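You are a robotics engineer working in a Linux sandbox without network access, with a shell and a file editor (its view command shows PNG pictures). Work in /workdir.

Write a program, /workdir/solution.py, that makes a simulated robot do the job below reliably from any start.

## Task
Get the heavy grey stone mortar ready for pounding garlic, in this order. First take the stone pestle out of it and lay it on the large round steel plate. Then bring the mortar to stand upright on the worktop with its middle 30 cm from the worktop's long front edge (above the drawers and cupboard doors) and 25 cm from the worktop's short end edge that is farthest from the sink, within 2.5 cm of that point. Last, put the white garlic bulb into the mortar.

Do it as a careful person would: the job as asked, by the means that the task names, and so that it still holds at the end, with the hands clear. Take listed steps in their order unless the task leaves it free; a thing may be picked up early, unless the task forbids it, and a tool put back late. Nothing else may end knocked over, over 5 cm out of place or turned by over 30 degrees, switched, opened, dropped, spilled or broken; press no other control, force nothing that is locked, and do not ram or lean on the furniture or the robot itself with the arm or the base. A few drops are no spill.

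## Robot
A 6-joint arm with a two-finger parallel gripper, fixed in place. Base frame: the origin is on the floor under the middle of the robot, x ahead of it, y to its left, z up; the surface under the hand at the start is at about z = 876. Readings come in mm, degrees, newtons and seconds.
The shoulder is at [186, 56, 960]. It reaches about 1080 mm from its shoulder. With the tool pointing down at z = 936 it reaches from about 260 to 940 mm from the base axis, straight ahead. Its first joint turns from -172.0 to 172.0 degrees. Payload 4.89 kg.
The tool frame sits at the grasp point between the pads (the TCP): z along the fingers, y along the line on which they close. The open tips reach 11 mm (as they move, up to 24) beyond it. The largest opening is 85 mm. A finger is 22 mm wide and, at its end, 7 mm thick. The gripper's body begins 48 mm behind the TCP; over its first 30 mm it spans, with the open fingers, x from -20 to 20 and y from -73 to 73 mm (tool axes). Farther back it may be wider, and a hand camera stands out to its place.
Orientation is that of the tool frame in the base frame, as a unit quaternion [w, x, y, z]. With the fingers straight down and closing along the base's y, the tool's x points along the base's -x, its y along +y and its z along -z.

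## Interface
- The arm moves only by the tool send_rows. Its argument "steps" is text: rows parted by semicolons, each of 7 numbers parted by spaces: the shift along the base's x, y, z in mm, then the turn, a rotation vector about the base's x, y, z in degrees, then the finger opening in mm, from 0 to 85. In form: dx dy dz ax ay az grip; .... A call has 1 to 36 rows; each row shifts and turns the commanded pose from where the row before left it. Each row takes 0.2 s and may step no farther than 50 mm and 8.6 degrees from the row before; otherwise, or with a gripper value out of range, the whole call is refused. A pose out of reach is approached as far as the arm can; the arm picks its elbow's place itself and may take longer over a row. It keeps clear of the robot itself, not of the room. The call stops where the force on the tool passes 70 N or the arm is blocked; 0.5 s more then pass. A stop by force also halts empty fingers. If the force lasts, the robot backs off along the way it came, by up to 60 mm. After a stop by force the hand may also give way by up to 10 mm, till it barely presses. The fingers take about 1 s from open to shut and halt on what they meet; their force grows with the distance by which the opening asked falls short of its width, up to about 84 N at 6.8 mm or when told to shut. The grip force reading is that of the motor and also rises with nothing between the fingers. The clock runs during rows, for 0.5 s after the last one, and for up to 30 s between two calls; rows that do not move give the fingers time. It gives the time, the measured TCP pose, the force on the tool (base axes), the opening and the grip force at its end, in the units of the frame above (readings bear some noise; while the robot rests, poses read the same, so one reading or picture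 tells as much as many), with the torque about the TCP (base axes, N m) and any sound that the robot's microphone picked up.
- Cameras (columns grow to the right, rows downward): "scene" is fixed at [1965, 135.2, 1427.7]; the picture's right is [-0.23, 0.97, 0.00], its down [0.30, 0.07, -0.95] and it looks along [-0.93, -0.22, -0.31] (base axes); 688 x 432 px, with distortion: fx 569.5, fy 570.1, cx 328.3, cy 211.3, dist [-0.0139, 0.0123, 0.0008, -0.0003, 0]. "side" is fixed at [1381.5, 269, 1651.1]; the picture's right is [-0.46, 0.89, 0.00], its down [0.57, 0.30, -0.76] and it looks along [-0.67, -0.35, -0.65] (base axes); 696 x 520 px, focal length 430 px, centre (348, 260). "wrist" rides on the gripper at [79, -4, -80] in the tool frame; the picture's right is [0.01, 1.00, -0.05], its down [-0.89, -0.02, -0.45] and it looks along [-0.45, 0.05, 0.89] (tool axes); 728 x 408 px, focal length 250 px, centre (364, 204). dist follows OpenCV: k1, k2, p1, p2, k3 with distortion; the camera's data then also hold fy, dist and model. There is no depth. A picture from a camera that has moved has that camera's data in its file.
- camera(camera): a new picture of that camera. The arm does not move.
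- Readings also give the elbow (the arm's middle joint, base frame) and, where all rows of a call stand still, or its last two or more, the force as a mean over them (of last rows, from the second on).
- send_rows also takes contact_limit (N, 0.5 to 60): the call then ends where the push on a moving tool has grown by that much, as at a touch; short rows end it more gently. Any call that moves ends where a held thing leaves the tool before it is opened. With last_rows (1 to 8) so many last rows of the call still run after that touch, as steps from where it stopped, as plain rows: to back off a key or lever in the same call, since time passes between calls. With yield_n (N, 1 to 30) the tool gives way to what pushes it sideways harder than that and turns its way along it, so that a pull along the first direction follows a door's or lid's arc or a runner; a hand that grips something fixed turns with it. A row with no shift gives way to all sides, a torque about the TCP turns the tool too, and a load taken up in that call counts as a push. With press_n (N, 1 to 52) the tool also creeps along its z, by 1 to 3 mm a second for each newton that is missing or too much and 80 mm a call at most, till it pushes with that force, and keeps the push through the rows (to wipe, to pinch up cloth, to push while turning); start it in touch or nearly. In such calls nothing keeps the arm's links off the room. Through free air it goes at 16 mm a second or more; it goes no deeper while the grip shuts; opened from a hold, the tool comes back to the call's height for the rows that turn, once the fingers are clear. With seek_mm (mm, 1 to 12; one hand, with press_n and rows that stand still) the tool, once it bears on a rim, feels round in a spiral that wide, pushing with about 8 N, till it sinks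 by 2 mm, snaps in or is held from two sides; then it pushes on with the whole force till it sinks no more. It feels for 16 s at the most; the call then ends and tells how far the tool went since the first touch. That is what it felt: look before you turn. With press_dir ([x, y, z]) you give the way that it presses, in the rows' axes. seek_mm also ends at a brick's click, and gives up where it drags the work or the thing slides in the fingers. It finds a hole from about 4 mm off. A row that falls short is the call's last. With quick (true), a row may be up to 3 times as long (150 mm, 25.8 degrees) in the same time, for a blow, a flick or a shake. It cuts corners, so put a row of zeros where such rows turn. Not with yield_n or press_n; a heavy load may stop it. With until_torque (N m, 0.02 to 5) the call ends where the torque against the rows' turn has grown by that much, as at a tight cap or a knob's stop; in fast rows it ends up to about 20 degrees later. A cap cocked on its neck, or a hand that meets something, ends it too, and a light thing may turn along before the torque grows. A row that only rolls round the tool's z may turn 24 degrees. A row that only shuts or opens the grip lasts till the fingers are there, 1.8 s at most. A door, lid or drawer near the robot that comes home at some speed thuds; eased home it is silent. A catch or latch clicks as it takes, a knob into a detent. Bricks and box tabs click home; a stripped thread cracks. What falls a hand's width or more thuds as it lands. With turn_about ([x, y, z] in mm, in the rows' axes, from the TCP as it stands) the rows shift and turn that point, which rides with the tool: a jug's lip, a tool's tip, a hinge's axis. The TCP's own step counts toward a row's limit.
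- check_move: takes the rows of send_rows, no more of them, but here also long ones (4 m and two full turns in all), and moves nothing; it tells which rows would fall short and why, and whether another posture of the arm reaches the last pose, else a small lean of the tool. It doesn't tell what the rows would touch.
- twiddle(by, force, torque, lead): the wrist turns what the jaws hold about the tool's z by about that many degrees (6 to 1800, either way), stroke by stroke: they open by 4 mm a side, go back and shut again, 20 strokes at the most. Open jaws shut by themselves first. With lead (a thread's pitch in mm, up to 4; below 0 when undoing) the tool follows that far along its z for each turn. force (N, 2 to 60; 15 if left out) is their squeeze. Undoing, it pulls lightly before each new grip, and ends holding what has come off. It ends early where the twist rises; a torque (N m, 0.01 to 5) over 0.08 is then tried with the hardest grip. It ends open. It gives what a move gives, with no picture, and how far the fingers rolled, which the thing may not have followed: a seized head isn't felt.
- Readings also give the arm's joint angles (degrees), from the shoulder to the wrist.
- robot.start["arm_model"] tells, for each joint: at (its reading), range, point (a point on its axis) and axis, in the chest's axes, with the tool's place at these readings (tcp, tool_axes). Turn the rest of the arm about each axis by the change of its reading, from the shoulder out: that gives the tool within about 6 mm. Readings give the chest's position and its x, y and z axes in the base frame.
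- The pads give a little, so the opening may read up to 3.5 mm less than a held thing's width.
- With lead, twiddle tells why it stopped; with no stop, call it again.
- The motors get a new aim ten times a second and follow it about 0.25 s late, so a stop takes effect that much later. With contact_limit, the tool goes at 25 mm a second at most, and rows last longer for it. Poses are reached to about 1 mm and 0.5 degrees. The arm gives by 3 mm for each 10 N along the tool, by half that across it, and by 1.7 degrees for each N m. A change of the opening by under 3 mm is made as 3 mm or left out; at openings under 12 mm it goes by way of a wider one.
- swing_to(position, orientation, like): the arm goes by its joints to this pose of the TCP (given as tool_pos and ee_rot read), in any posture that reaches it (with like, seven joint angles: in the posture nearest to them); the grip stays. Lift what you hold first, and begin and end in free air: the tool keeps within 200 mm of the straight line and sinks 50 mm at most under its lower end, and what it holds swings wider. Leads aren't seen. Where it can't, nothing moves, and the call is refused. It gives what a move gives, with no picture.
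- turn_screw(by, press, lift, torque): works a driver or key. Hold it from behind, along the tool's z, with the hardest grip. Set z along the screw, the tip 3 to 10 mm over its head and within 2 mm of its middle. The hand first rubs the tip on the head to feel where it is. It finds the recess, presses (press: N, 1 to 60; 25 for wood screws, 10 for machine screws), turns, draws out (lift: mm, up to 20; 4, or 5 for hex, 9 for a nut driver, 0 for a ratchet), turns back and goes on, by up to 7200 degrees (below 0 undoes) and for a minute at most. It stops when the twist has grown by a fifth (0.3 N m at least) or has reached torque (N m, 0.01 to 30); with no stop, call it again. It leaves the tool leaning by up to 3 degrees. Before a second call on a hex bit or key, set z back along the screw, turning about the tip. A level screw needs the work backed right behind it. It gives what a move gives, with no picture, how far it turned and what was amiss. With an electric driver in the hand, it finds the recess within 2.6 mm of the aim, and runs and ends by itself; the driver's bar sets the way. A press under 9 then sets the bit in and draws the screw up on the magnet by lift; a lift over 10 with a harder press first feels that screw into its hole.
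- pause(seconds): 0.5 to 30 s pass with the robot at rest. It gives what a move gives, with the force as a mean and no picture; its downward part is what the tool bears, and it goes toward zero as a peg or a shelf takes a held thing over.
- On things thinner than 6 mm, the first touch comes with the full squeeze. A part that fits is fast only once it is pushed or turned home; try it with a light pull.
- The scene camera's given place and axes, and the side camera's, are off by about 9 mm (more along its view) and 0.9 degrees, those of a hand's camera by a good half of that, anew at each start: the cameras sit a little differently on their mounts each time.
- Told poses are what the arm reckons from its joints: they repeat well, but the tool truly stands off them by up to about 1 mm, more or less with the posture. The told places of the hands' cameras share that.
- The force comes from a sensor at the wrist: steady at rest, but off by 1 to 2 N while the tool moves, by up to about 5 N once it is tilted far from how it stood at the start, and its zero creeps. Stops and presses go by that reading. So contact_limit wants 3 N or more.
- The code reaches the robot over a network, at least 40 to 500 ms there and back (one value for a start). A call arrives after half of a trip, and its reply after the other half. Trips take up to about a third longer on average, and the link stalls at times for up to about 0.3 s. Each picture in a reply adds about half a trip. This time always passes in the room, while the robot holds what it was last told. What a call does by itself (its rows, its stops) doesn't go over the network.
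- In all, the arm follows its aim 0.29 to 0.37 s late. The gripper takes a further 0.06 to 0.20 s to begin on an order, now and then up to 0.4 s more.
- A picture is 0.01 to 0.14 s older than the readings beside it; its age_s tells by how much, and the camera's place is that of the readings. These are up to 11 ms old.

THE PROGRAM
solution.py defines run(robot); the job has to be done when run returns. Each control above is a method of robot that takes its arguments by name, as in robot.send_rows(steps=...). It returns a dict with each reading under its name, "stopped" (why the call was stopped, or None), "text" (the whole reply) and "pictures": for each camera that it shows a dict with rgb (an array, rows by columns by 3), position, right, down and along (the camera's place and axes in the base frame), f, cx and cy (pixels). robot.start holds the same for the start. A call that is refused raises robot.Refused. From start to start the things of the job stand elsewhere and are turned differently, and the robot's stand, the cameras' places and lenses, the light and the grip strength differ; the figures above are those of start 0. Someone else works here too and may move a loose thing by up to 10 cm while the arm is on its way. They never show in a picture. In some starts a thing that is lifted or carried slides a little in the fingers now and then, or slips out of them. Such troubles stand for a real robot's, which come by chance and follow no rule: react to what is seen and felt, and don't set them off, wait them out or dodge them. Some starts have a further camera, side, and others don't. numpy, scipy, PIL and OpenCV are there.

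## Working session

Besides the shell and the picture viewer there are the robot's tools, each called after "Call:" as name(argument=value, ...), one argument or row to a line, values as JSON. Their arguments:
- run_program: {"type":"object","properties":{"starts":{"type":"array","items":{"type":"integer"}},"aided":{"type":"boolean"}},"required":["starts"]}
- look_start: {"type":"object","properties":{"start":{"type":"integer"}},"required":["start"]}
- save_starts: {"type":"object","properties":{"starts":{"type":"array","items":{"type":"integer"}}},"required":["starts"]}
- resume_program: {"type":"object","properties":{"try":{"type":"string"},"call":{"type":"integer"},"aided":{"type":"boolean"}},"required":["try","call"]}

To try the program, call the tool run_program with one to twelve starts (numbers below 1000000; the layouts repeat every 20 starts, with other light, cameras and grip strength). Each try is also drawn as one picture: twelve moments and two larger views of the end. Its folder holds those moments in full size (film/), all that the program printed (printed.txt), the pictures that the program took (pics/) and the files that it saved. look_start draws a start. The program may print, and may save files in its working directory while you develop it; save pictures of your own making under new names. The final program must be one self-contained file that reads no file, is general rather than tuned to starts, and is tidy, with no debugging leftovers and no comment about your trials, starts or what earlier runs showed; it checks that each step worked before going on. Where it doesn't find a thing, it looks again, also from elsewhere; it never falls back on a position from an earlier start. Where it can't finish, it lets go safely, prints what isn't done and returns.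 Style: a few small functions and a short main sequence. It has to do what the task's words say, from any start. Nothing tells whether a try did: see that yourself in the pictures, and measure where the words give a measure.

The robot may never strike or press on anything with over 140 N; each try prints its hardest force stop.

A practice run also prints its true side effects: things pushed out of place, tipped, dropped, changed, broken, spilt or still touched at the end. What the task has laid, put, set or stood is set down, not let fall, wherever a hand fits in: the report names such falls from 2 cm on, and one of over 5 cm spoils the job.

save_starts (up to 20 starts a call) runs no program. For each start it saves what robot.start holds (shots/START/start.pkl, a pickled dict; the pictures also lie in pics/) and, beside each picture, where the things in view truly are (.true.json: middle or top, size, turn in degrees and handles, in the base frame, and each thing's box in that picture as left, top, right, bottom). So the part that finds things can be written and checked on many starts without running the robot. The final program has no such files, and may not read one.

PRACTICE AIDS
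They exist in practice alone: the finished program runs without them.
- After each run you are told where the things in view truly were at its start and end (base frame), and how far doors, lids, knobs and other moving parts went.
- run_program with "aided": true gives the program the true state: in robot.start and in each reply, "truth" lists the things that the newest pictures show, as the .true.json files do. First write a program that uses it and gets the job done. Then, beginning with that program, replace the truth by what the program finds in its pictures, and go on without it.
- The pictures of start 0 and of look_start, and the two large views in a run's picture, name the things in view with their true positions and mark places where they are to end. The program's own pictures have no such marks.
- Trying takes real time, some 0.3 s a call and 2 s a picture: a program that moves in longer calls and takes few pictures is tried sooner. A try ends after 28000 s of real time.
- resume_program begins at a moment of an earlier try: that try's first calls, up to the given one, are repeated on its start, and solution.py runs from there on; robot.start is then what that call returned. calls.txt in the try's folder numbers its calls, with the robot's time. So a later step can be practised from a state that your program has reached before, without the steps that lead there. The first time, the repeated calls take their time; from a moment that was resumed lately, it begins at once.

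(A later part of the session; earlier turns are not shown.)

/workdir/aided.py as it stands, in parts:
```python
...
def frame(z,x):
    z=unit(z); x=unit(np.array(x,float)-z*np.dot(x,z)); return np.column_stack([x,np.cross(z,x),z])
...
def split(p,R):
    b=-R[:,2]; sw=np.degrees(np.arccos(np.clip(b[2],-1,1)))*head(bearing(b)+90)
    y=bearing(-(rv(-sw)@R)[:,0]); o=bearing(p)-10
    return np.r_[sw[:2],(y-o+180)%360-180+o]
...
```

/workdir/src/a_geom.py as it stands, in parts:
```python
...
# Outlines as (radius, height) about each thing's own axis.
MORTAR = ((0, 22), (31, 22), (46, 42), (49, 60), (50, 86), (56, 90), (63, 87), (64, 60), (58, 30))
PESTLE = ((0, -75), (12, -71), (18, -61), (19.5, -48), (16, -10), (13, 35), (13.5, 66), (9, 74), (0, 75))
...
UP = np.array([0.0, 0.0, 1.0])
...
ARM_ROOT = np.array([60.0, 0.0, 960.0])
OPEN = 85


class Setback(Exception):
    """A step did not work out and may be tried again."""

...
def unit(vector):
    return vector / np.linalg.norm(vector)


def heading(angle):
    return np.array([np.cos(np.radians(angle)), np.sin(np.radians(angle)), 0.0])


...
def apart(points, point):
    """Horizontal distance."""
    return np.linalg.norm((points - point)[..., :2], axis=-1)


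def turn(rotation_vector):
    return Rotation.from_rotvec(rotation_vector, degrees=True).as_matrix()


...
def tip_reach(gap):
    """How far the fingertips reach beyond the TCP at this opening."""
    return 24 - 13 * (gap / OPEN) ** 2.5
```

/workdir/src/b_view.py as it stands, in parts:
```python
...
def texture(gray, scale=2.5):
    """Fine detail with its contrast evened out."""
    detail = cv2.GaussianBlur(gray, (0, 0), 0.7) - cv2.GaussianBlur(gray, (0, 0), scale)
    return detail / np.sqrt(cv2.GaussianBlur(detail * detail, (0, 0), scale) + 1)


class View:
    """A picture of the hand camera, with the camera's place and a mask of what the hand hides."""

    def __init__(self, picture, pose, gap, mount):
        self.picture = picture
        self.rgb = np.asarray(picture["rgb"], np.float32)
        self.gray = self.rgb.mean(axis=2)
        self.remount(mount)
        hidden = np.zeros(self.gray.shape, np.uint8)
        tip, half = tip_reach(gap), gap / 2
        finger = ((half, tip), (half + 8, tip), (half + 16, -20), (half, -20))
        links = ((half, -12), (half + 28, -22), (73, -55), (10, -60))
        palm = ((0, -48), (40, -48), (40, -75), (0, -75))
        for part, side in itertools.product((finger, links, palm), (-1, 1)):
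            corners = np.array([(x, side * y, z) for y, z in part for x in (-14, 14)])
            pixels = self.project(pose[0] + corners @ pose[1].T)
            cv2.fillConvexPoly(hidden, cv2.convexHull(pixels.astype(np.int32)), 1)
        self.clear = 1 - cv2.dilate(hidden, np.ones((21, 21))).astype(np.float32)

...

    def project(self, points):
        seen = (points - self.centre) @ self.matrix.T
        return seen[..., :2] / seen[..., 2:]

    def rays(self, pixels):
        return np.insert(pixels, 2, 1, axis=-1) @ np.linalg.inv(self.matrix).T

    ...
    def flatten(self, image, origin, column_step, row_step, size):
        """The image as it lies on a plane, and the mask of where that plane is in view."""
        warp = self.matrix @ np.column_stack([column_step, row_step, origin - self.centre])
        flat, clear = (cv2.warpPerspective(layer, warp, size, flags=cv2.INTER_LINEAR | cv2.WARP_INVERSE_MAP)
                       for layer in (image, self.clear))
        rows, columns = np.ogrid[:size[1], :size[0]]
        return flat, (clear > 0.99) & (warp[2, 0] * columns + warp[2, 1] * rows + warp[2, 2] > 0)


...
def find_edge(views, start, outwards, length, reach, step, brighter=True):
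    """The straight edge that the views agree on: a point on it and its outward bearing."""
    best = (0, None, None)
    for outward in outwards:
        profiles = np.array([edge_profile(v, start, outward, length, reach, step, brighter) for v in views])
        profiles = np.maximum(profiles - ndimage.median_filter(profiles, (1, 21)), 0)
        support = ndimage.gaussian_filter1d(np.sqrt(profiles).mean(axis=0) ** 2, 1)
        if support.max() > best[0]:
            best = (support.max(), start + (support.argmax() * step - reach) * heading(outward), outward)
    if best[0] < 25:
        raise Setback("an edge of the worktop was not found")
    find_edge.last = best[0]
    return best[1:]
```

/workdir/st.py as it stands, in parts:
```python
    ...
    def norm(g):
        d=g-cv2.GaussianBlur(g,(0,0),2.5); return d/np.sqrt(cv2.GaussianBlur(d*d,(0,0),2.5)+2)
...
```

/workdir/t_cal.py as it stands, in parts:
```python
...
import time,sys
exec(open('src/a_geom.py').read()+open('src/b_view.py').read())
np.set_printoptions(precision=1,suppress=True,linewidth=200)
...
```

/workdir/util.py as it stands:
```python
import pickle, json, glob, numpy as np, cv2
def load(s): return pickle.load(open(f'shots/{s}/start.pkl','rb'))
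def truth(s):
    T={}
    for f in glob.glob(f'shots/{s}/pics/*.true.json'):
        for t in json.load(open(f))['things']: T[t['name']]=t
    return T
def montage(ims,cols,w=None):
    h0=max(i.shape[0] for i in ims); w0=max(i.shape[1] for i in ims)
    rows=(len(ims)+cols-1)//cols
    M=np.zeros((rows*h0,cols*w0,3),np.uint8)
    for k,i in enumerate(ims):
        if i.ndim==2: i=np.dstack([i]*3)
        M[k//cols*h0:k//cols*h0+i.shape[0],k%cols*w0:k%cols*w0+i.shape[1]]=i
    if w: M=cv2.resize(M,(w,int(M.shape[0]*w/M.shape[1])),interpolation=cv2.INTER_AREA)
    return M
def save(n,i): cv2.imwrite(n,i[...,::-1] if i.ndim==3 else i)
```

```bash
cd /workdir && python -c "
from util import *
ims=[]
for d in ['runs/005_start5','runs/004_start3']:
    im=cv2.imread(d+'/film.png'); print(im.shape)
    L=pickle.load(open(d+'/log.pkl','rb')); w=L[0]['T']['worktop right of the hob']; y=np.radians((w['yaw']+360)%360-180)
    U=np.array([np.cos(y),np.sin(y),0]);V=np.array([-np.sin(y),np.cos(y),0])
    print(w,np.array(w['top'])-80*U+310*V)
    ims.append(im[-560:,:,::-1])
save('v/a.png',montage(ims,1,1300))
"; python t_cal.py
```

```text
(1000, 1280, 3)
{'name': 'worktop right of the hob', 'top': [595.0, -494.0, 867.0], 'size': [620.0, 660.0], 'yaw': 175.0} [ 542.3227044  -178.20718417  867.        ]
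(1000, 1280, 3)
{'name': 'worktop right of the hob', 'top': [879.0, -195.0, 868.0], 'size': [620.0, 660.0], 'yaw': -138.0} [612.11792599 -18.15555261 868.        ]
_start1 [-0.3  0.  -0.2  2.5 -4.5 -2.2] dh -0.6 yaw 0.6 [ 3.1 -5.1 -0.6] [183.9 188.1 100. ] t 0.2 2.2
_start3 [ 0.2  0.1  0.1 -3.6  3.8 -4.8] dh 0.5 yaw -0.6 [ 3.5 -4.5  0.5] [172.9 169.4  52.2] t 0.2 1.4
start10 [ -0.3  -0.1   0.   -2.4  -2.2 -11.3] dh -0.2 yaw 0.0 [ 2.7 -5.2 -0.2] [134.3 139.6  99.6] t 0.2 1.3
start11 [ -0.1  -0.3   0.3  -1.3   1.5 -11. ] dh -0.1 yaw 0.0 [ 1.  -6.7 -0.1] [165.6 152.3 101.2] t 0.2 1.3
start12 [ 0.   0.5 -0.4 -4.2  1.3  0.5] dh -0.0 yaw -0.2 [ 0.5 -6.1 -0. ] [154.  161.5  97. ] t 0.2 1.3
start13 [-0.2  0.1 -0.4 -2.8  1.9 10.8] dh -0.1 yaw 0.2 [-0.4 -7.2 -0.1] [177.6 187.4 103.5] t 0.2 1.3
start14 [ 0.2 -0.1  0.1 -0.3  0.9 -2.5] dh -0.6 yaw 0.0 [ 0.1 -6.7 -0.6] [143.9 142.4 134.3] t 0.2 1.3
_start2 [ 0.2  0.2 -0.4 -0.3  0.9  7.9] dh -0.3 yaw -0.2 [-0.3 -5.7 -0.3] [156.  161.7  87.6] t 0.2 1.3
_start4 [-0.1 -0.1  0.4  0.4 -1.8  8.7] dh 0.1 yaw -0.2 [ 1.1 -6.5  0.1] [174.7 175.4 103.5] t 0.2 1.3
_start5 [  0.6  -0.2  -0.2  -1.1   5.6 -11.2] dh 0.1 yaw 0.2 [-0.  -6.5  0.1] [170.  188.3 168. ] t 0.2 1.3
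_start6 [ 0.2  0.4 -0.4 -1.6 -2.   2.7] dh 0.0 yaw 0.2 [-2.3 -7.3  0. ] [162.2 169.3 101.9] t 0.2 1.4
_start7 [-0.1  0.5 -0.6 -3.8  4.3  9. ] dh 0.2 yaw 0.4 [-0.3 -7.   0.2] [148.2 143.9  92. ] t 0.2 1.3
_start8 [ -0.3   0.6   0.2 -10.    3.3  -4. ] dh -1.6 yaw 0.0 [ 0.5 -2.5 -1.6] [156.5 164.9  72.4] t 0.2 1.3
_start9 [-0.4 -0.   0.7 -2.9  2.6 -5.1] dh 0.7 yaw 0.0 [ 1.2 -6.8  0.7] [186.4 187.5  98.3] t 0.2 1.3
```

View /workdir/v/a.png

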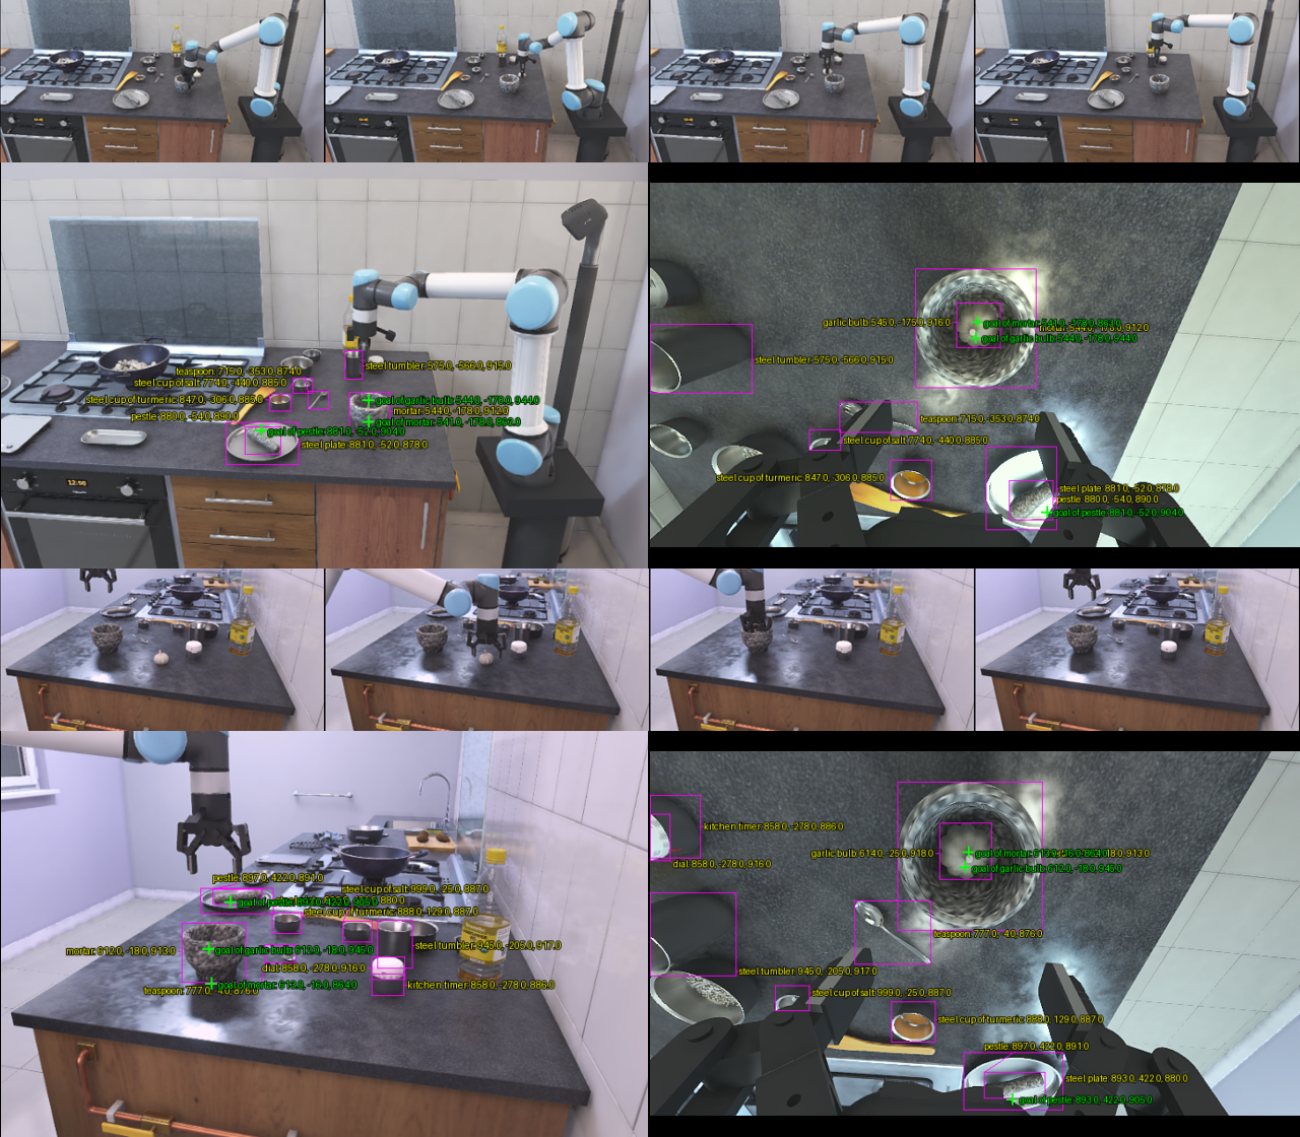

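```bash
cd /workdir && python - <<'E'
s=open('src/b_view.py').read()
s=s.replace("    find_edge.last = best[0]\n","")
old=s[s.index("    def __init__(self, picture, pose, gap, mount):"):s.index("    def project(self, points):")]
new='''    def __init__(self, picture, arm):
        self.rgb = np.asarray(picture["rgb"], np.float32)
        self.gray = self.rgb.mean(axis=2)
        f, cx, cy = picture["f"], picture["cx"] - 0.5, picture["cy"] - 0.5
        self.lens = np.array([[f, 0, cx], [0, f, cy], [0, 0, 1]])
        self.told_axes = np.array([picture["right"], picture["down"], picture["along"]]) @ arm.frame.axes
        self.told_centre = (picture["position"] - arm.frame.at) @ arm.frame.axes
        self.remount(arm.mount)
        self.clear = self.past_hand(arm.pose, arm.gap)

    def remount(self, mount):
        """Correct the camera's told place by a turn and a shift in its own axes."""
        self.matrix = self.lens @ turn(mount[:3]) @ self.told_axes
        self.centre = self.told_centre + mount[3:] @ self.told_axes

    def past_hand(self, pose, gap):
        hidden = np.zeros(self.gray.shape, np.uint8)
        tip, half = tip_reach(gap), gap / 2
        finger = ((half, tip), (half + 8, tip), (half + 16, -20), (half, -20))
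        links = ((half, -12), (half + 28, -22), (73, -55), (10, -60))
        palm = ((0, -48), (40, -48), (40, -75), (0, -75))
        for part, side in itertools.product((finger, links, palm), (-1, 1)):
            corners = np.array([(x, side * y, z) for y, z in part for x in (-14, 14)])
            pixels = self.project(pose.at + corners @ pose.axes.T)
            cv2.fillConvexPoly(hidden, cv2.convexHull(pixels.astype(np.int32)), 1)
        return 1 - cv2.dilate(hidden, np.ones((21, 21))).astype(np.float32)

'''
s=s.replace(old,new)
open('src/b_view.py','w').write(s)
a=open('src/a_geom.py').read()
a=a.replace('''OPEN = 85

''','''OPEN = 85

Pose = namedtuple("Pose", "at axes")

''')
a=a.replace("(gap / OPEN) ** 2.5","(abs(gap) / OPEN) ** 2.5")
open('src/a_geom.py','w').write(a)
open('src/c_scan.py','w').write('''

def stereo(view, others):
    """The point that each pixel of the view shows; NaN where the other views don't confirm one."""
    def window(image):
        return cv2.blur(image, (7, 7))

    step = 1 / (view.lens[0, 0] * np.linalg.norm(others[0].centre - view.centre))
    nearness = np.arange(1 / 1200, 1 / 70, step)[:110]
    own = texture(view.gray) * view.clear
    energy = window(own * own)
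    likeness = np.zeros((len(nearness), *own.shape), np.float32)
    for other in others:
        grain = texture(other.gray) * other.clear
        far = other.matrix @ np.linalg.inv(view.matrix)
        parallax = np.outer(other.matrix @ (view.centre - other.centre), UP)
        for layer, near in zip(likeness, nearness):
            moved = cv2.warpPerspective(grain, far + near * parallax, own.shape[::-1], flags=INVERSE_WARP)
            layer += window(moved * own) / np.sqrt(energy * window(moved * moved) + 0.01) / len(others)
    best = likeness[1:-1].argmax(axis=0) + 1
    before, peak, after = (np.take_along_axis(likeness, (best + k)[None], 0)[0] for k in (-1, 0, 1))
    level = best + np.clip((before - after) / (2 * (before - 2 * peak + after) - 1e-6), -0.5, 0.5)
    sure = np.where((peak > 0.55) & (view.clear > 0), 16 * level, 0).astype(np.int16)
    sure = cv2.filterSpeckles(sure, 0, 120, 10)[0] > 0
    pixels = np.dstack(np.indices(own.shape)[::-1])
    return view.centre + view.rays(pixels) / np.where(sure, nearness[0] + step * level, np.nan)[..., None]
''')
s=open('src/b_view.py').read().replace("cv2.INTER_LINEAR | cv2.WARP_INVERSE_MAP","INVERSE_WARP")
open('src/b_view.py','w').write(s)
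a=open('src/a_geom.py').read().replace("OPEN = 85\n","OPEN = 85\nINVERSE_WARP = cv2.INTER_LINEAR | cv2.WARP_INVERSE_MAP\n")
open('src/a_geom.py','w').write(a)
E
cat > dev.py <<'E'
from util import *
import time,sys,os
from types import SimpleNamespace as NS
for f in sorted(glob.glob('src/[a-d]_*.py')): exec(compile(open(f).read(),f,'exec'))
np.set_printoptions(precision=1,suppress=True,linewidth=200)
CAL=pickle.load(open('cal.pkl','rb'))
RUNS=sorted(CAL,key=lambda d:int(d.split('start')[1]))
def scans(d,tags=None):
    """yield tag, view, points, truth (in worktop frame)"""
    L=pickle.load(open(d+'/log.pkl','rb')); w=L[0]['T']['worktop right of the hob']; y=(w['yaw']+360)%360-180
    c=np.array(w['top'])-330*heading(y)+610*heading(y+90); m,h=CAL[d]; c[2]=h
    F=Pose(c,turn(y*UP))
    def V(l): return View(l['pic'],NS(frame=F,mount=m,gap=l['gap'],pose=Pose((l['p']-c)@F.axes,F.axes.T@l['R'])))
    def TT(l):
        T={}
        for n,t in l['T'].items():
            if 'centre' in t:
                T[n]=(np.array(t['centre'])-c)@F.axes
        p=l['T'].get('pestle')
        if p: ti=np.radians(p['tilt']); T['axis']=heading(p['yaw']+180-y)*np.cos(ti)+UP*np.sin(ti)
        return T
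    i=0
    while i<len(L):
        t=L[i]['tag']
        if t!='cal' and i+2<len(L) and L[i+1]['tag']==t==L[i+2]['tag']:
            if tags is None or t in tags:
                v=[V(l) for l in L[i:i+3]]; f='/tmp/sc_%s_%d.npy'%(d.split('/')[1],i)
                if not os.path.exists(f): np.save(f,stereo(v[2],v[:2]).astype(np.float32))
                v[2].others=v[:2]
                yield t,v[2],np.load(f),TT(L[i+2])
            i+=3
        else:
            if tags and t in tags and L[i]['cam']=='wrist': yield t,V(L[i]),None,TT(L[i])
            i+=1
def hshow(P):
    h=P[...,2]; c=cv2.applyColorMap(np.clip(np.nan_to_num(h+20)*1.6,0,255).astype(np.uint8),cv2.COLORMAP_TURBO)[...,::-1].copy(); c[np.isnan(h)]=0; return c
E
python - <<'E'
exec(open('/workdir/dev.py').read())
ims=[]
for d,tag in ((RUNS[0],'over'),(RUNS[2],'over'),(RUNS[3],'laid'),(RUNS[5],'over3')):
    for t,v,P,T in scans(d,[tag]):
        ims+=[v.rgb.astype(np.uint8),hshow(P)]
save('v/a.png',montage(ims,2,1400))
E
df -h /tmp | tail -1; free -g
```

```text
/dev/vda        252G  2.8G   79G   4% /
               total        used        free      shared  buff/cache   available
Mem:               3           0           3           0           0           3
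Swap:              0           0           0
```

View /workdir/v/a.png

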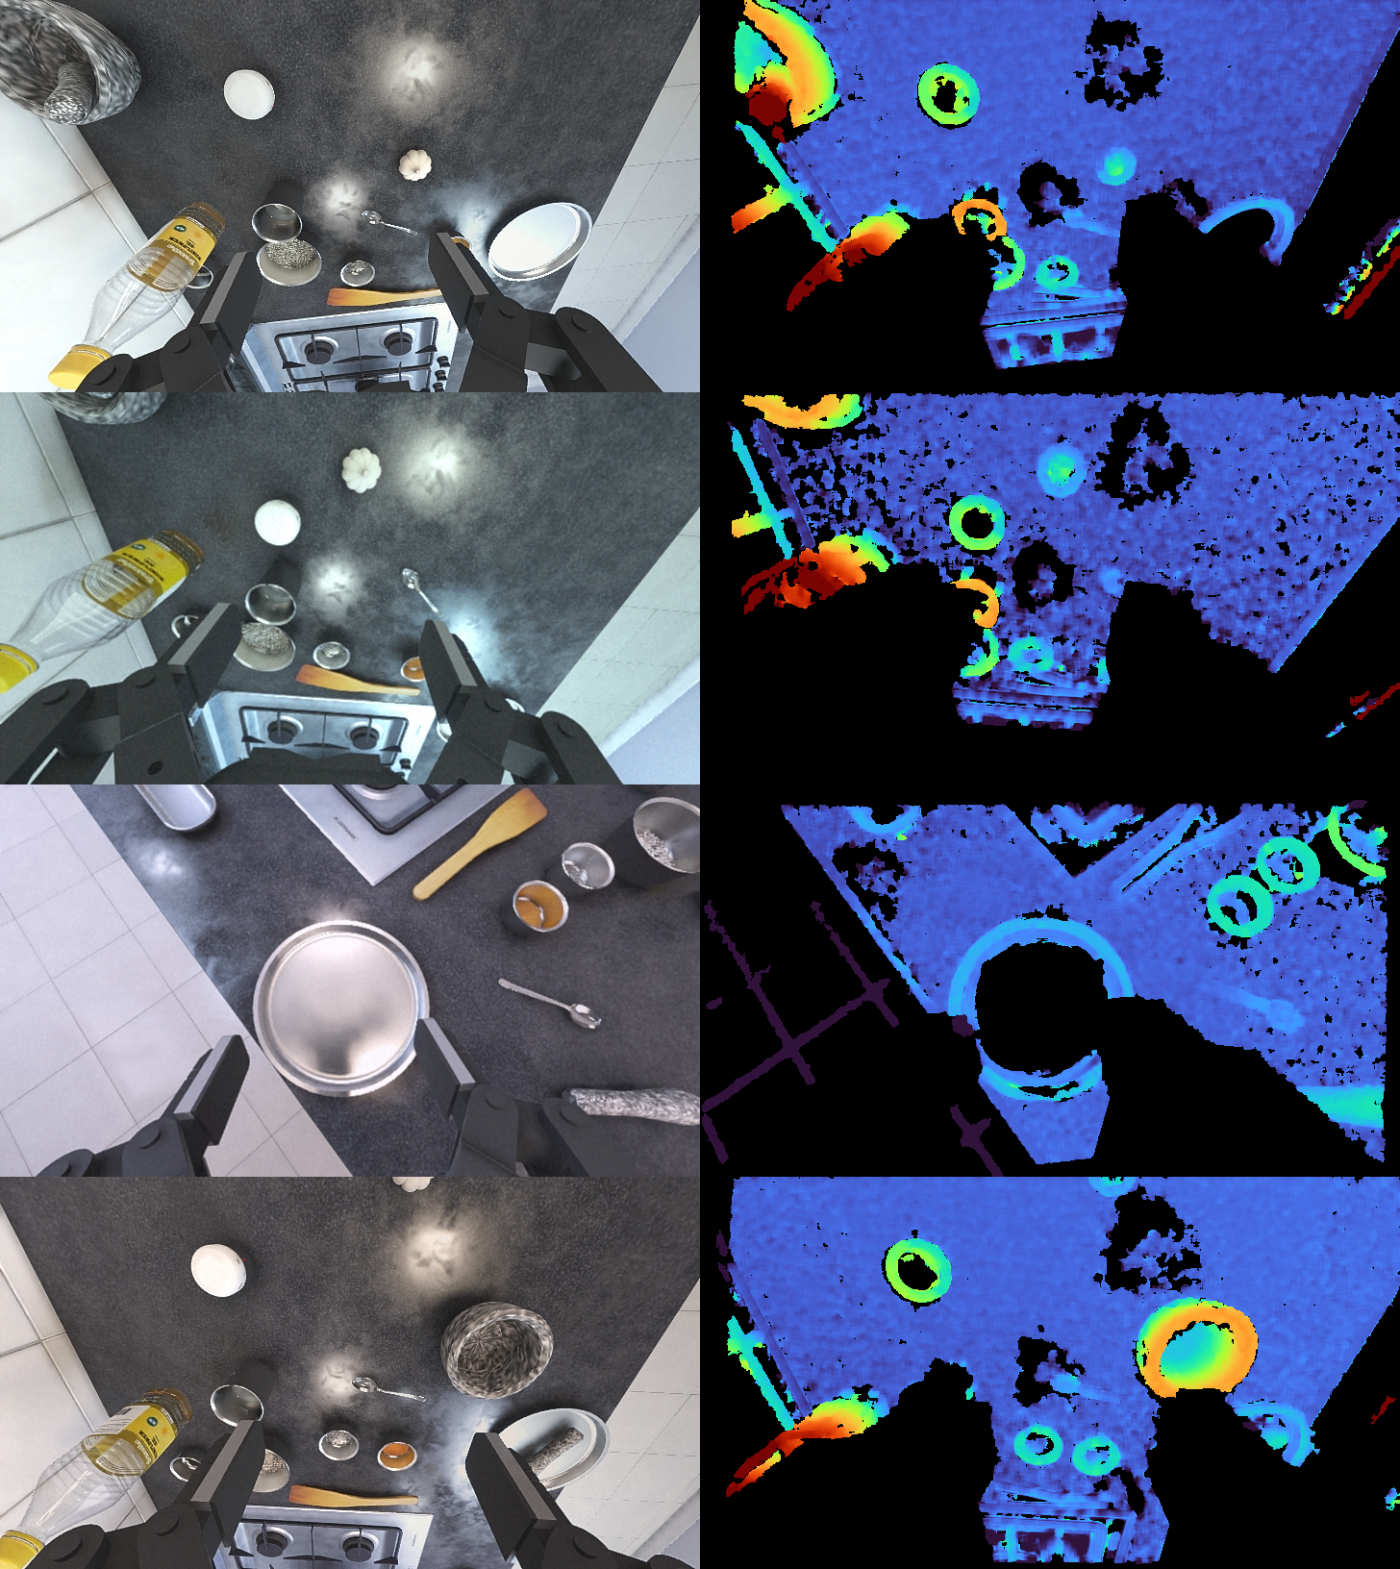

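```bash
cd /workdir && cat > /tmp/p.py <<'E'
exec(open('/workdir/dev.py').read())
k=int(sys.argv[1])
cv2.setNumThreads(1)
for d in RUNS[k::2]:
    for t,v,P,T in scans(d): pass
E
(python /tmp/p.py 0 & python /tmp/p.py 1; wait); python - <<'E'
exec(open('/workdir/dev.py').read())
def plot(rh,x0,y0,s=4,w=700,h=330):
    im=np.zeros((h,w),np.float32)
    x=((rh[:,0]-x0)*s).astype(int); y=h-1-((rh[:,1]-y0)*s).astype(int); ok=(x>=0)&(x<w)&(y>=0)&(y<h)
    np.add.at(im,(y[ok],x[ok]),1); im=np.clip(im/np.percentile(im[im>0],97),0,1)**.6*255
    im=np.dstack([im]*3).astype(np.uint8)
    for g in range(-200,200,10):
        c=(0,0,255) if g else (255,0,0)
        if 0<=(g-x0)*s<w: im[::3,int((g-x0)*s)]=c
        if 0<=(g-y0)*s<h: im[h-1-int((g-y0)*s),::3]=c
    return im
A={k:[] for k in ('p','pl','g','gf','m','plate')}
for d in RUNS:
    for t,v,P,T in scans(d):
        Q=P[~np.isnan(P[...,2])]
        if t in('prepestle','mort','laid'):
            q=Q-T['pestle']; a=q@T['axis']; A['pl' if t=='laid' else 'p'].append(np.c_[a,np.linalg.norm(q-a[:,None]*T['axis'],axis=1)])
        if t=='pregarlic': A['g'].append(np.c_[apart(Q,T['garlic bulb']),Q[:,2]])
        if t=='over3': A['gf'].append(np.c_[apart(Q,T['garlic bulb']),Q[:,2]])
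        if t in('placed',): A['m'].append(np.c_[apart(Q,T['mortar']),Q[:,2]])
        if t in('laid',): A['plate'].append(np.c_[apart(Q,T['steel plate']),Q[:,2]])
A={k:np.concatenate(v) for k,v in A.items()}
save('v/a.png',montage([plot(A['p'],-87,0,h=200),plot(A['pl'],-87,0,h=200),plot(A['g'],0,-10,5),plot(A['gf'],0,-10,5),plot(A['m'],0,-10,3),plot(A['plate'],0,-20,5)],2,1400))
E
```

```text
(no output)
```

View /workdir/v/a.png

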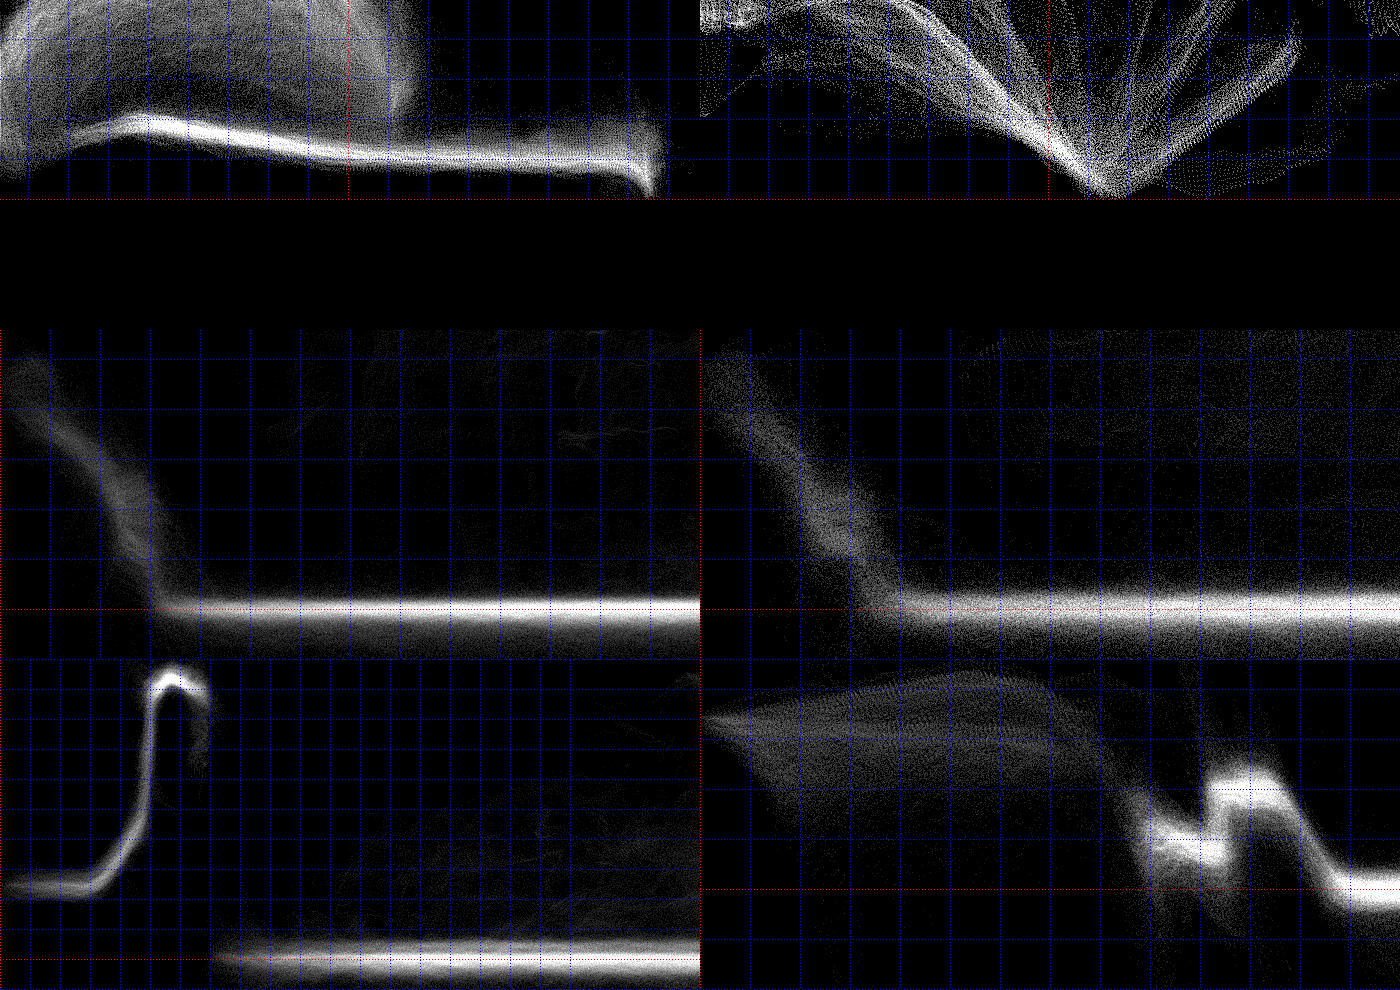

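```bash
cd /workdir && python - <<'E'
a=open('src/a_geom.py').read()
old=a[a.index("MORTAR = "):a.index("UP = ")]
new='''MORTAR = ((0, 23), (31, 23), (46, 43), (49, 60), (50, 87), (56, 91), (64, 88), (65, 60), (58, 30))
PESTLE = ((0, -75), (13, -72), (19, -62), (20, -50), (14, 0), (13, 35), (13, 69), (9, 75), (0, 76))
GARLIC = ((28, 12), (27, 20), (20, 29), (10, 38), (4, 44), (2, 50))
MORTAR_HEIGHT, MORTAR_RADIUS, MORTAR_WALL = 90, 65, 56
PLATE_HEIGHT, PLATE_RADIUS = 20, 110

'''
a=a.replace(old,new)
a=a.replace("OPEN = 85\n","OPEN = 85\nCELL, MAP_CELLS, MAP_CORNER = 5, 260, np.array([-150, -1100])\n")
open('src/a_geom.py','w').write(a)
open('src/d_find.py','w').write('''

# ---------------------------------------------------------------- finding things in a scan

def cells(points):
    index = np.clip(np.round((points[..., :2] - MAP_CORNER) / CELL), 0, MAP_CELLS - 1).astype(int)
    return index[..., 0], index[..., 1]


def disc(radius, hole=0):
    steps = CELL * np.arange(-int(radius / CELL), int(radius / CELL) + 1)
    distance = np.hypot(steps[:, None], steps)
    return ((hole <= distance) & (distance <= radius)).astype(np.uint8)


def between(points, low, high):
    return points[(low < points[..., 2]) & (points[..., 2] < high)]


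def thinned(points, spacing):
    return points[np.unique(points // spacing @ [1, 1e3, 1e6], return_index=True)[1]]


def ring_cover(points, radius):
    """For each map cell, the share of the circle about it that the points cover."""
    hit = np.zeros((MAP_CELLS, MAP_CELLS), np.float32)
    hit[cells(points)] = 1
    ring = disc(radius + CELL, radius - CELL)
    return cv2.filter2D(hit, -1, ring / ring.sum())


def best_cell(score):
    return np.r_[MAP_CORNER + CELL * np.array(np.unravel_index(score.argmax(), score.shape)), 0.0]


def misfit(points, outline, origin, axis=UP):
    """Distance of the points from the surface that an outline sweeps round an axis."""
    along = (points - origin) @ axis
    flat = np.linalg.norm(points - origin - along[:, None] * axis, axis=1) + 1j * along
    corners = np.array(outline) @ [1, 1j]
    sides, offset = np.diff(corners), flat[:, None] - corners[:-1]
    return np.abs(offset - sides * np.clip((offset / sides).real, 0, 1)).min(axis=1)


def refine(residuals, guess):
    return least_squares(residuals, guess, loss="cauchy", f_scale=3, max_nfev=25).x


def find_plate(scan):
    rim = between(scan.points, PLATE_HEIGHT - 8, PLATE_HEIGHT + 12)
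    cover = ring_cover(rim, PLATE_RADIUS) - ring_cover(rim, PLATE_RADIUS + 30)
    if cover.max() < 0.4:
        return None
    guess = best_cell(cover)
    rim = thinned(rim[np.abs(apart(rim, guess) - PLATE_RADIUS) < 14], 3)
    return Thing(np.r_[refine(lambda x: apart(rim, x) - x[2], np.r_[guess[:2], PLATE_RADIUS])[:2], 0], UP)


def find_mortar(scan):
    rim = between(scan.points, MORTAR_HEIGHT - 16, MORTAR_HEIGHT + 16)
    cover = ring_cover(rim, MORTAR_WALL)
    if cover.max() < 0.45:
        return None
    guess = best_cell(cover)
    near = thinned(between(scan.points[apart(scan.points, guess) < MORTAR_RADIUS + 12], 15, 110), 4)
    return Thing(refine(lambda foot: misfit(near, MORTAR, foot), guess) * [1, 1, 0], UP)


def find_garlic(scan, floor=0):
    """The white dome that stands on the given level."""
    def likeness(foot):
        near = apart(raised, foot) < (40 if floor == 0 else 28)
        return np.sum(2 * np.exp(-(misfit(raised[near], GARLIC, foot) / 7) ** 2) - 1)

    raised = thinned(between(scan.points, floor + 10, floor + 75), 4)
    white = between(scan.points[scan.pale], floor + 10, floor + 60)
    guesses = thinned(between(white, floor + 26, floor + 60) * [1, 1, 0], 6) + floor * UP
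    if len(guesses) == 0:
        return None
    guess = max(guesses, key=likeness)
    near = thinned(white[apart(white, guess) < 36], 2)
    foot = refine(lambda x: np.r_[misfit(near, GARLIC, x), x[2] - floor], guess)
    DBG['g']=(likeness(guess),likeness(foot),foot[2]-floor)
    return Thing(foot, UP) if likeness(foot) > 40 else None


def find_pestle(scan):
    """The pestle's middle, and its axis from the head to the handle."""
    def distance(points, ends):
        return misfit(points, PESTLE, (ends[:3] + ends[3:]) / 2, unit(ends[3:] - ends[:3]))

    def around(ends):
        return stone[tree.query_ball_point((ends[:3] + ends[3:]) / 2, 105)]

    def likeness(ends):
        gaps = distance(around(ends), ends)
        return np.sum(1.5 * np.exp(-(gaps / 4) ** 2) - 0.5 * (gaps < 25))

    def refined(ends):
        near = around(ends)
        near = near[distance(near, ends) < 15]
        return refine(lambda x: np.r_[distance(near, x), (x - ends) / 20], ends)

    stone = thinned(between(scan.points[scan.speckled], 14, 200), 4)
    mortar = find_mortar(scan)
    if mortar:
        stone = stone[misfit(stone, MORTAR, mortar.at) > 8]
    if len(stone) < 60:
        return None
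    tree, guesses = cKDTree(stone), []
    for point in RANDOM.choice(stone, 1500):
        other = stone[RANDOM.choice(tree.query_ball_point(point, 140))]
        if np.linalg.norm(other - point) > 40:
            shift = 11 * unit(point - scan.view.centre) + RANDOM.uniform(-25, 25) * unit(other - point)
            guesses.append(np.r_[point + shift, other + shift])
    best = sorted(guesses, key=likeness)[-6:]
    ends = max(map(refined, best + [np.roll(ends, 3) for ends in best]), key=likeness, default=None)
    DBG['p']=None if ends is None else likeness(ends)
    if ends is None or likeness(ends) < 60:
        return None
    return Thing((ends[:3] + ends[3:]) / 2, unit(ends[3:] - ends[:3]))
''')
open('src/c_scan.py','a').write('''

class Scan:
    """Surface points from three neighbouring views, marked where they look pale or like speckled stone."""

    def __init__(self, view, points):
        seen = ~np.isnan(points[..., 2])
        self.view, self.points = view, points[seen]
        level = np.abs(points[..., 2]) < 5
        colour = cv2.blur(view.rgb, (3, 3)) / np.median(view.rgb[level | ~level.any()] + 1, axis=0)
        grey = colour.min(axis=2) > 0.6 * colour.max(axis=2)
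        grain = cv2.blur(np.sqrt(np.abs(cv2.cornerMinEigenVal(np.log(view.gray + 10), 5))), (3, 3))
        self.pale = (grey & (colour.mean(axis=2) > 1.4))[seen]
        self.speckled = (grey & (grain > 0.015))[seen]
        self.grain,self.colour=grain[seen],colour[seen]
''')
a=open('src/a_geom.py').read()
a=a.replace('Pose = namedtuple("Pose", "at axes")\n','RANDOM = np.random.default_rng(0)\n\nPose = namedtuple("Pose", "at axes")\nThing = namedtuple("Thing", "at axis")\n').replace("MAP\n\nRANDOM","MAP\nRANDOM")
open('src/a_geom.py','w').write(a)
E
echo "DBG={}" >> dev.py
python - <<'E'
exec(open('/workdir/dev.py').read())
q=lambda a:np.percentile(a,[10,50,90]).round(3) if len(a) else None
np.set_printoptions(precision=3)
for d in RUNS[::2]:
    for t,v,P,T in scans(d,['mort','laid','pregarlic','end']):
        s=Scan(v,P); Q=s.points
        if t in('mort','laid'): m=(np.linalg.norm(Q-T['pestle'],axis=1)<30)&(Q[:,2]>20)
        else: m=(apart(Q,T['garlic bulb'])<20)
        w=abs(Q[:,2])<3
        print(d[-3:],t[:4],'grain',q(s.grain[m]),'top',q(s.grain[w]),'bright',q(s.colour[m].mean(1)),'sat',q(s.colour[m].min(1)/s.colour[m].max(1)))
E
```

```text
rt1 mort grain [0.104 0.265 0.348] top [0.034 0.06  0.096] bright [0.548 1.201 1.63 ] sat [0.885 0.911 0.945]
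rt1 laid grain [0.022 0.246 0.314] top [0.037 0.069 0.102] bright [1.588 2.128 2.636] sat [0.874 0.92  0.987]
rt1 preg grain [0.007 0.013 0.056] top [0.029 0.055 0.085] bright [2.359 2.804 3.113] sat [0.816 0.858 0.926]
rt1 end grain [0.022 0.036 0.085] top [0.04  0.065 0.095] bright [1.628 1.972 2.347] sat [0.76  0.796 0.853]
rt3 mort grain [0.061 0.09  0.133] top [0.03  0.047 0.069] bright [0.559 1.083 1.564] sat [0.892 0.926 0.964]
rt3 laid grain [0.037 0.138 0.185] top [0.022 0.046 0.07 ] bright [1.464 1.909 2.316] sat [0.882 0.929 0.982]
rt3 preg grain [0.012 0.019 0.042] top [0.034 0.048 0.067] bright [2.073 2.384 2.742] sat [0.81  0.831 0.894]
rt3 end grain [0.02  0.032 0.071] top [0.037 0.053 0.072] bright [1.136 1.507 1.897] sat [0.821 0.849 0.891]
rt5 mort grain [0.134 0.275 0.402] top [0.036 0.056 0.086] bright [0.564 1.045 1.53 ] sat [0.856 0.885 0.927]
rt5 laid grain [0.083 0.301 0.373] top [0.03  0.068 0.102] bright [1.21  1.616 2.01 ] sat [0.857 0.918 0.961]
rt5 preg grain [0.008 0.015 0.059] top [0.036 0.061 0.087] bright [2.008 2.286 2.577] sat [0.819 0.848 0.898]
rt5 end grain [0.025 0.043 0.108] top [0.039 0.068 0.098] bright [1.372 1.619 1.995] sat [0.782 0.81  0.853]
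rt7 mort grain [0.076 0.14  0.191] top [0.021 0.035 0.054] bright [0.436 1.146 1.498] sat [0.898 0.921 0.952]
rt7 laid grain [0.004 0.124 0.172] top [0.028 0.042 0.06 ] bright [1.425 1.826 2.212] sat [0.879 0.921 0.982]
rt7 preg grain [0.004 0.008 0.027] top [0.022 0.034 0.051] bright [2.017 2.282 2.521] sat [0.822 0.86  0.92 ]
rt7 end grain [0.014 0.027 0.063] top [0.018 0.032 0.049] bright [1.119 1.523 1.896] sat [0.776 0.799 0.836]
rt9 mort grain [0.112 0.24  0.331] top [0.021 0.048 0.075] bright [0.462 1.12  1.564] sat [0.892 0.914 0.936]
rt9 laid grain [0.113 0.244 0.306] top [0.034 0.06  0.095] bright [1.425 1.819 2.205] sat [0.874 0.938 0.97 ]
rt9 preg grain [0.008 0.015 0.046] top [0.028 0.058 0.085] bright [1.715 2.252 2.581] sat [0.838 0.861 0.894]
rt9 end grain [0.025 0.038 0.09 ] top [0.033 0.06  0.089] bright [1.397 1.676 2.056] sat [0.799 0.828 0.865]
t11 mort grain [0.074 0.12  0.165] top [0.022 0.033 0.05 ] bright [0.528 1.088 1.468] sat [0.882 0.909 0.939]
t11 laid grain [0.052 0.117 0.16 ] top [0.023 0.037 0.056] bright [1.44  1.764 2.08 ] sat [0.868 0.929 0.985]
t11 preg grain [0.007 0.013 0.031] top [0.023 0.038 0.055] bright [2.335 2.559 2.769] sat [0.832 0.857 0.896]
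t11 end grain [0.015 0.026 0.072] top [0.026 0.04  0.058] bright [1.46  1.762 2.017] sat [0.789 0.814 0.838]
t13 mort grain [0.144 0.328 0.425] top [0.033 0.056 0.094] bright [0.53  1.018 1.467] sat [0.903 0.923 0.942]
t13 laid grain [0.005 0.319 0.415] top [0.039 0.078 0.109] bright [1.334 1.85  2.737] sat [0.856 0.914 0.959]
t13 preg grain [0.006 0.011 0.044] top [0.035 0.063 0.088] bright [2.015 2.224 2.559] sat [0.838 0.857 0.904]
t13 end grain [0.02  0.033 0.086] top [0.04  0.068 0.099] bright [1.409 1.704 2.098] sat [0.767 0.804 0.856]
```

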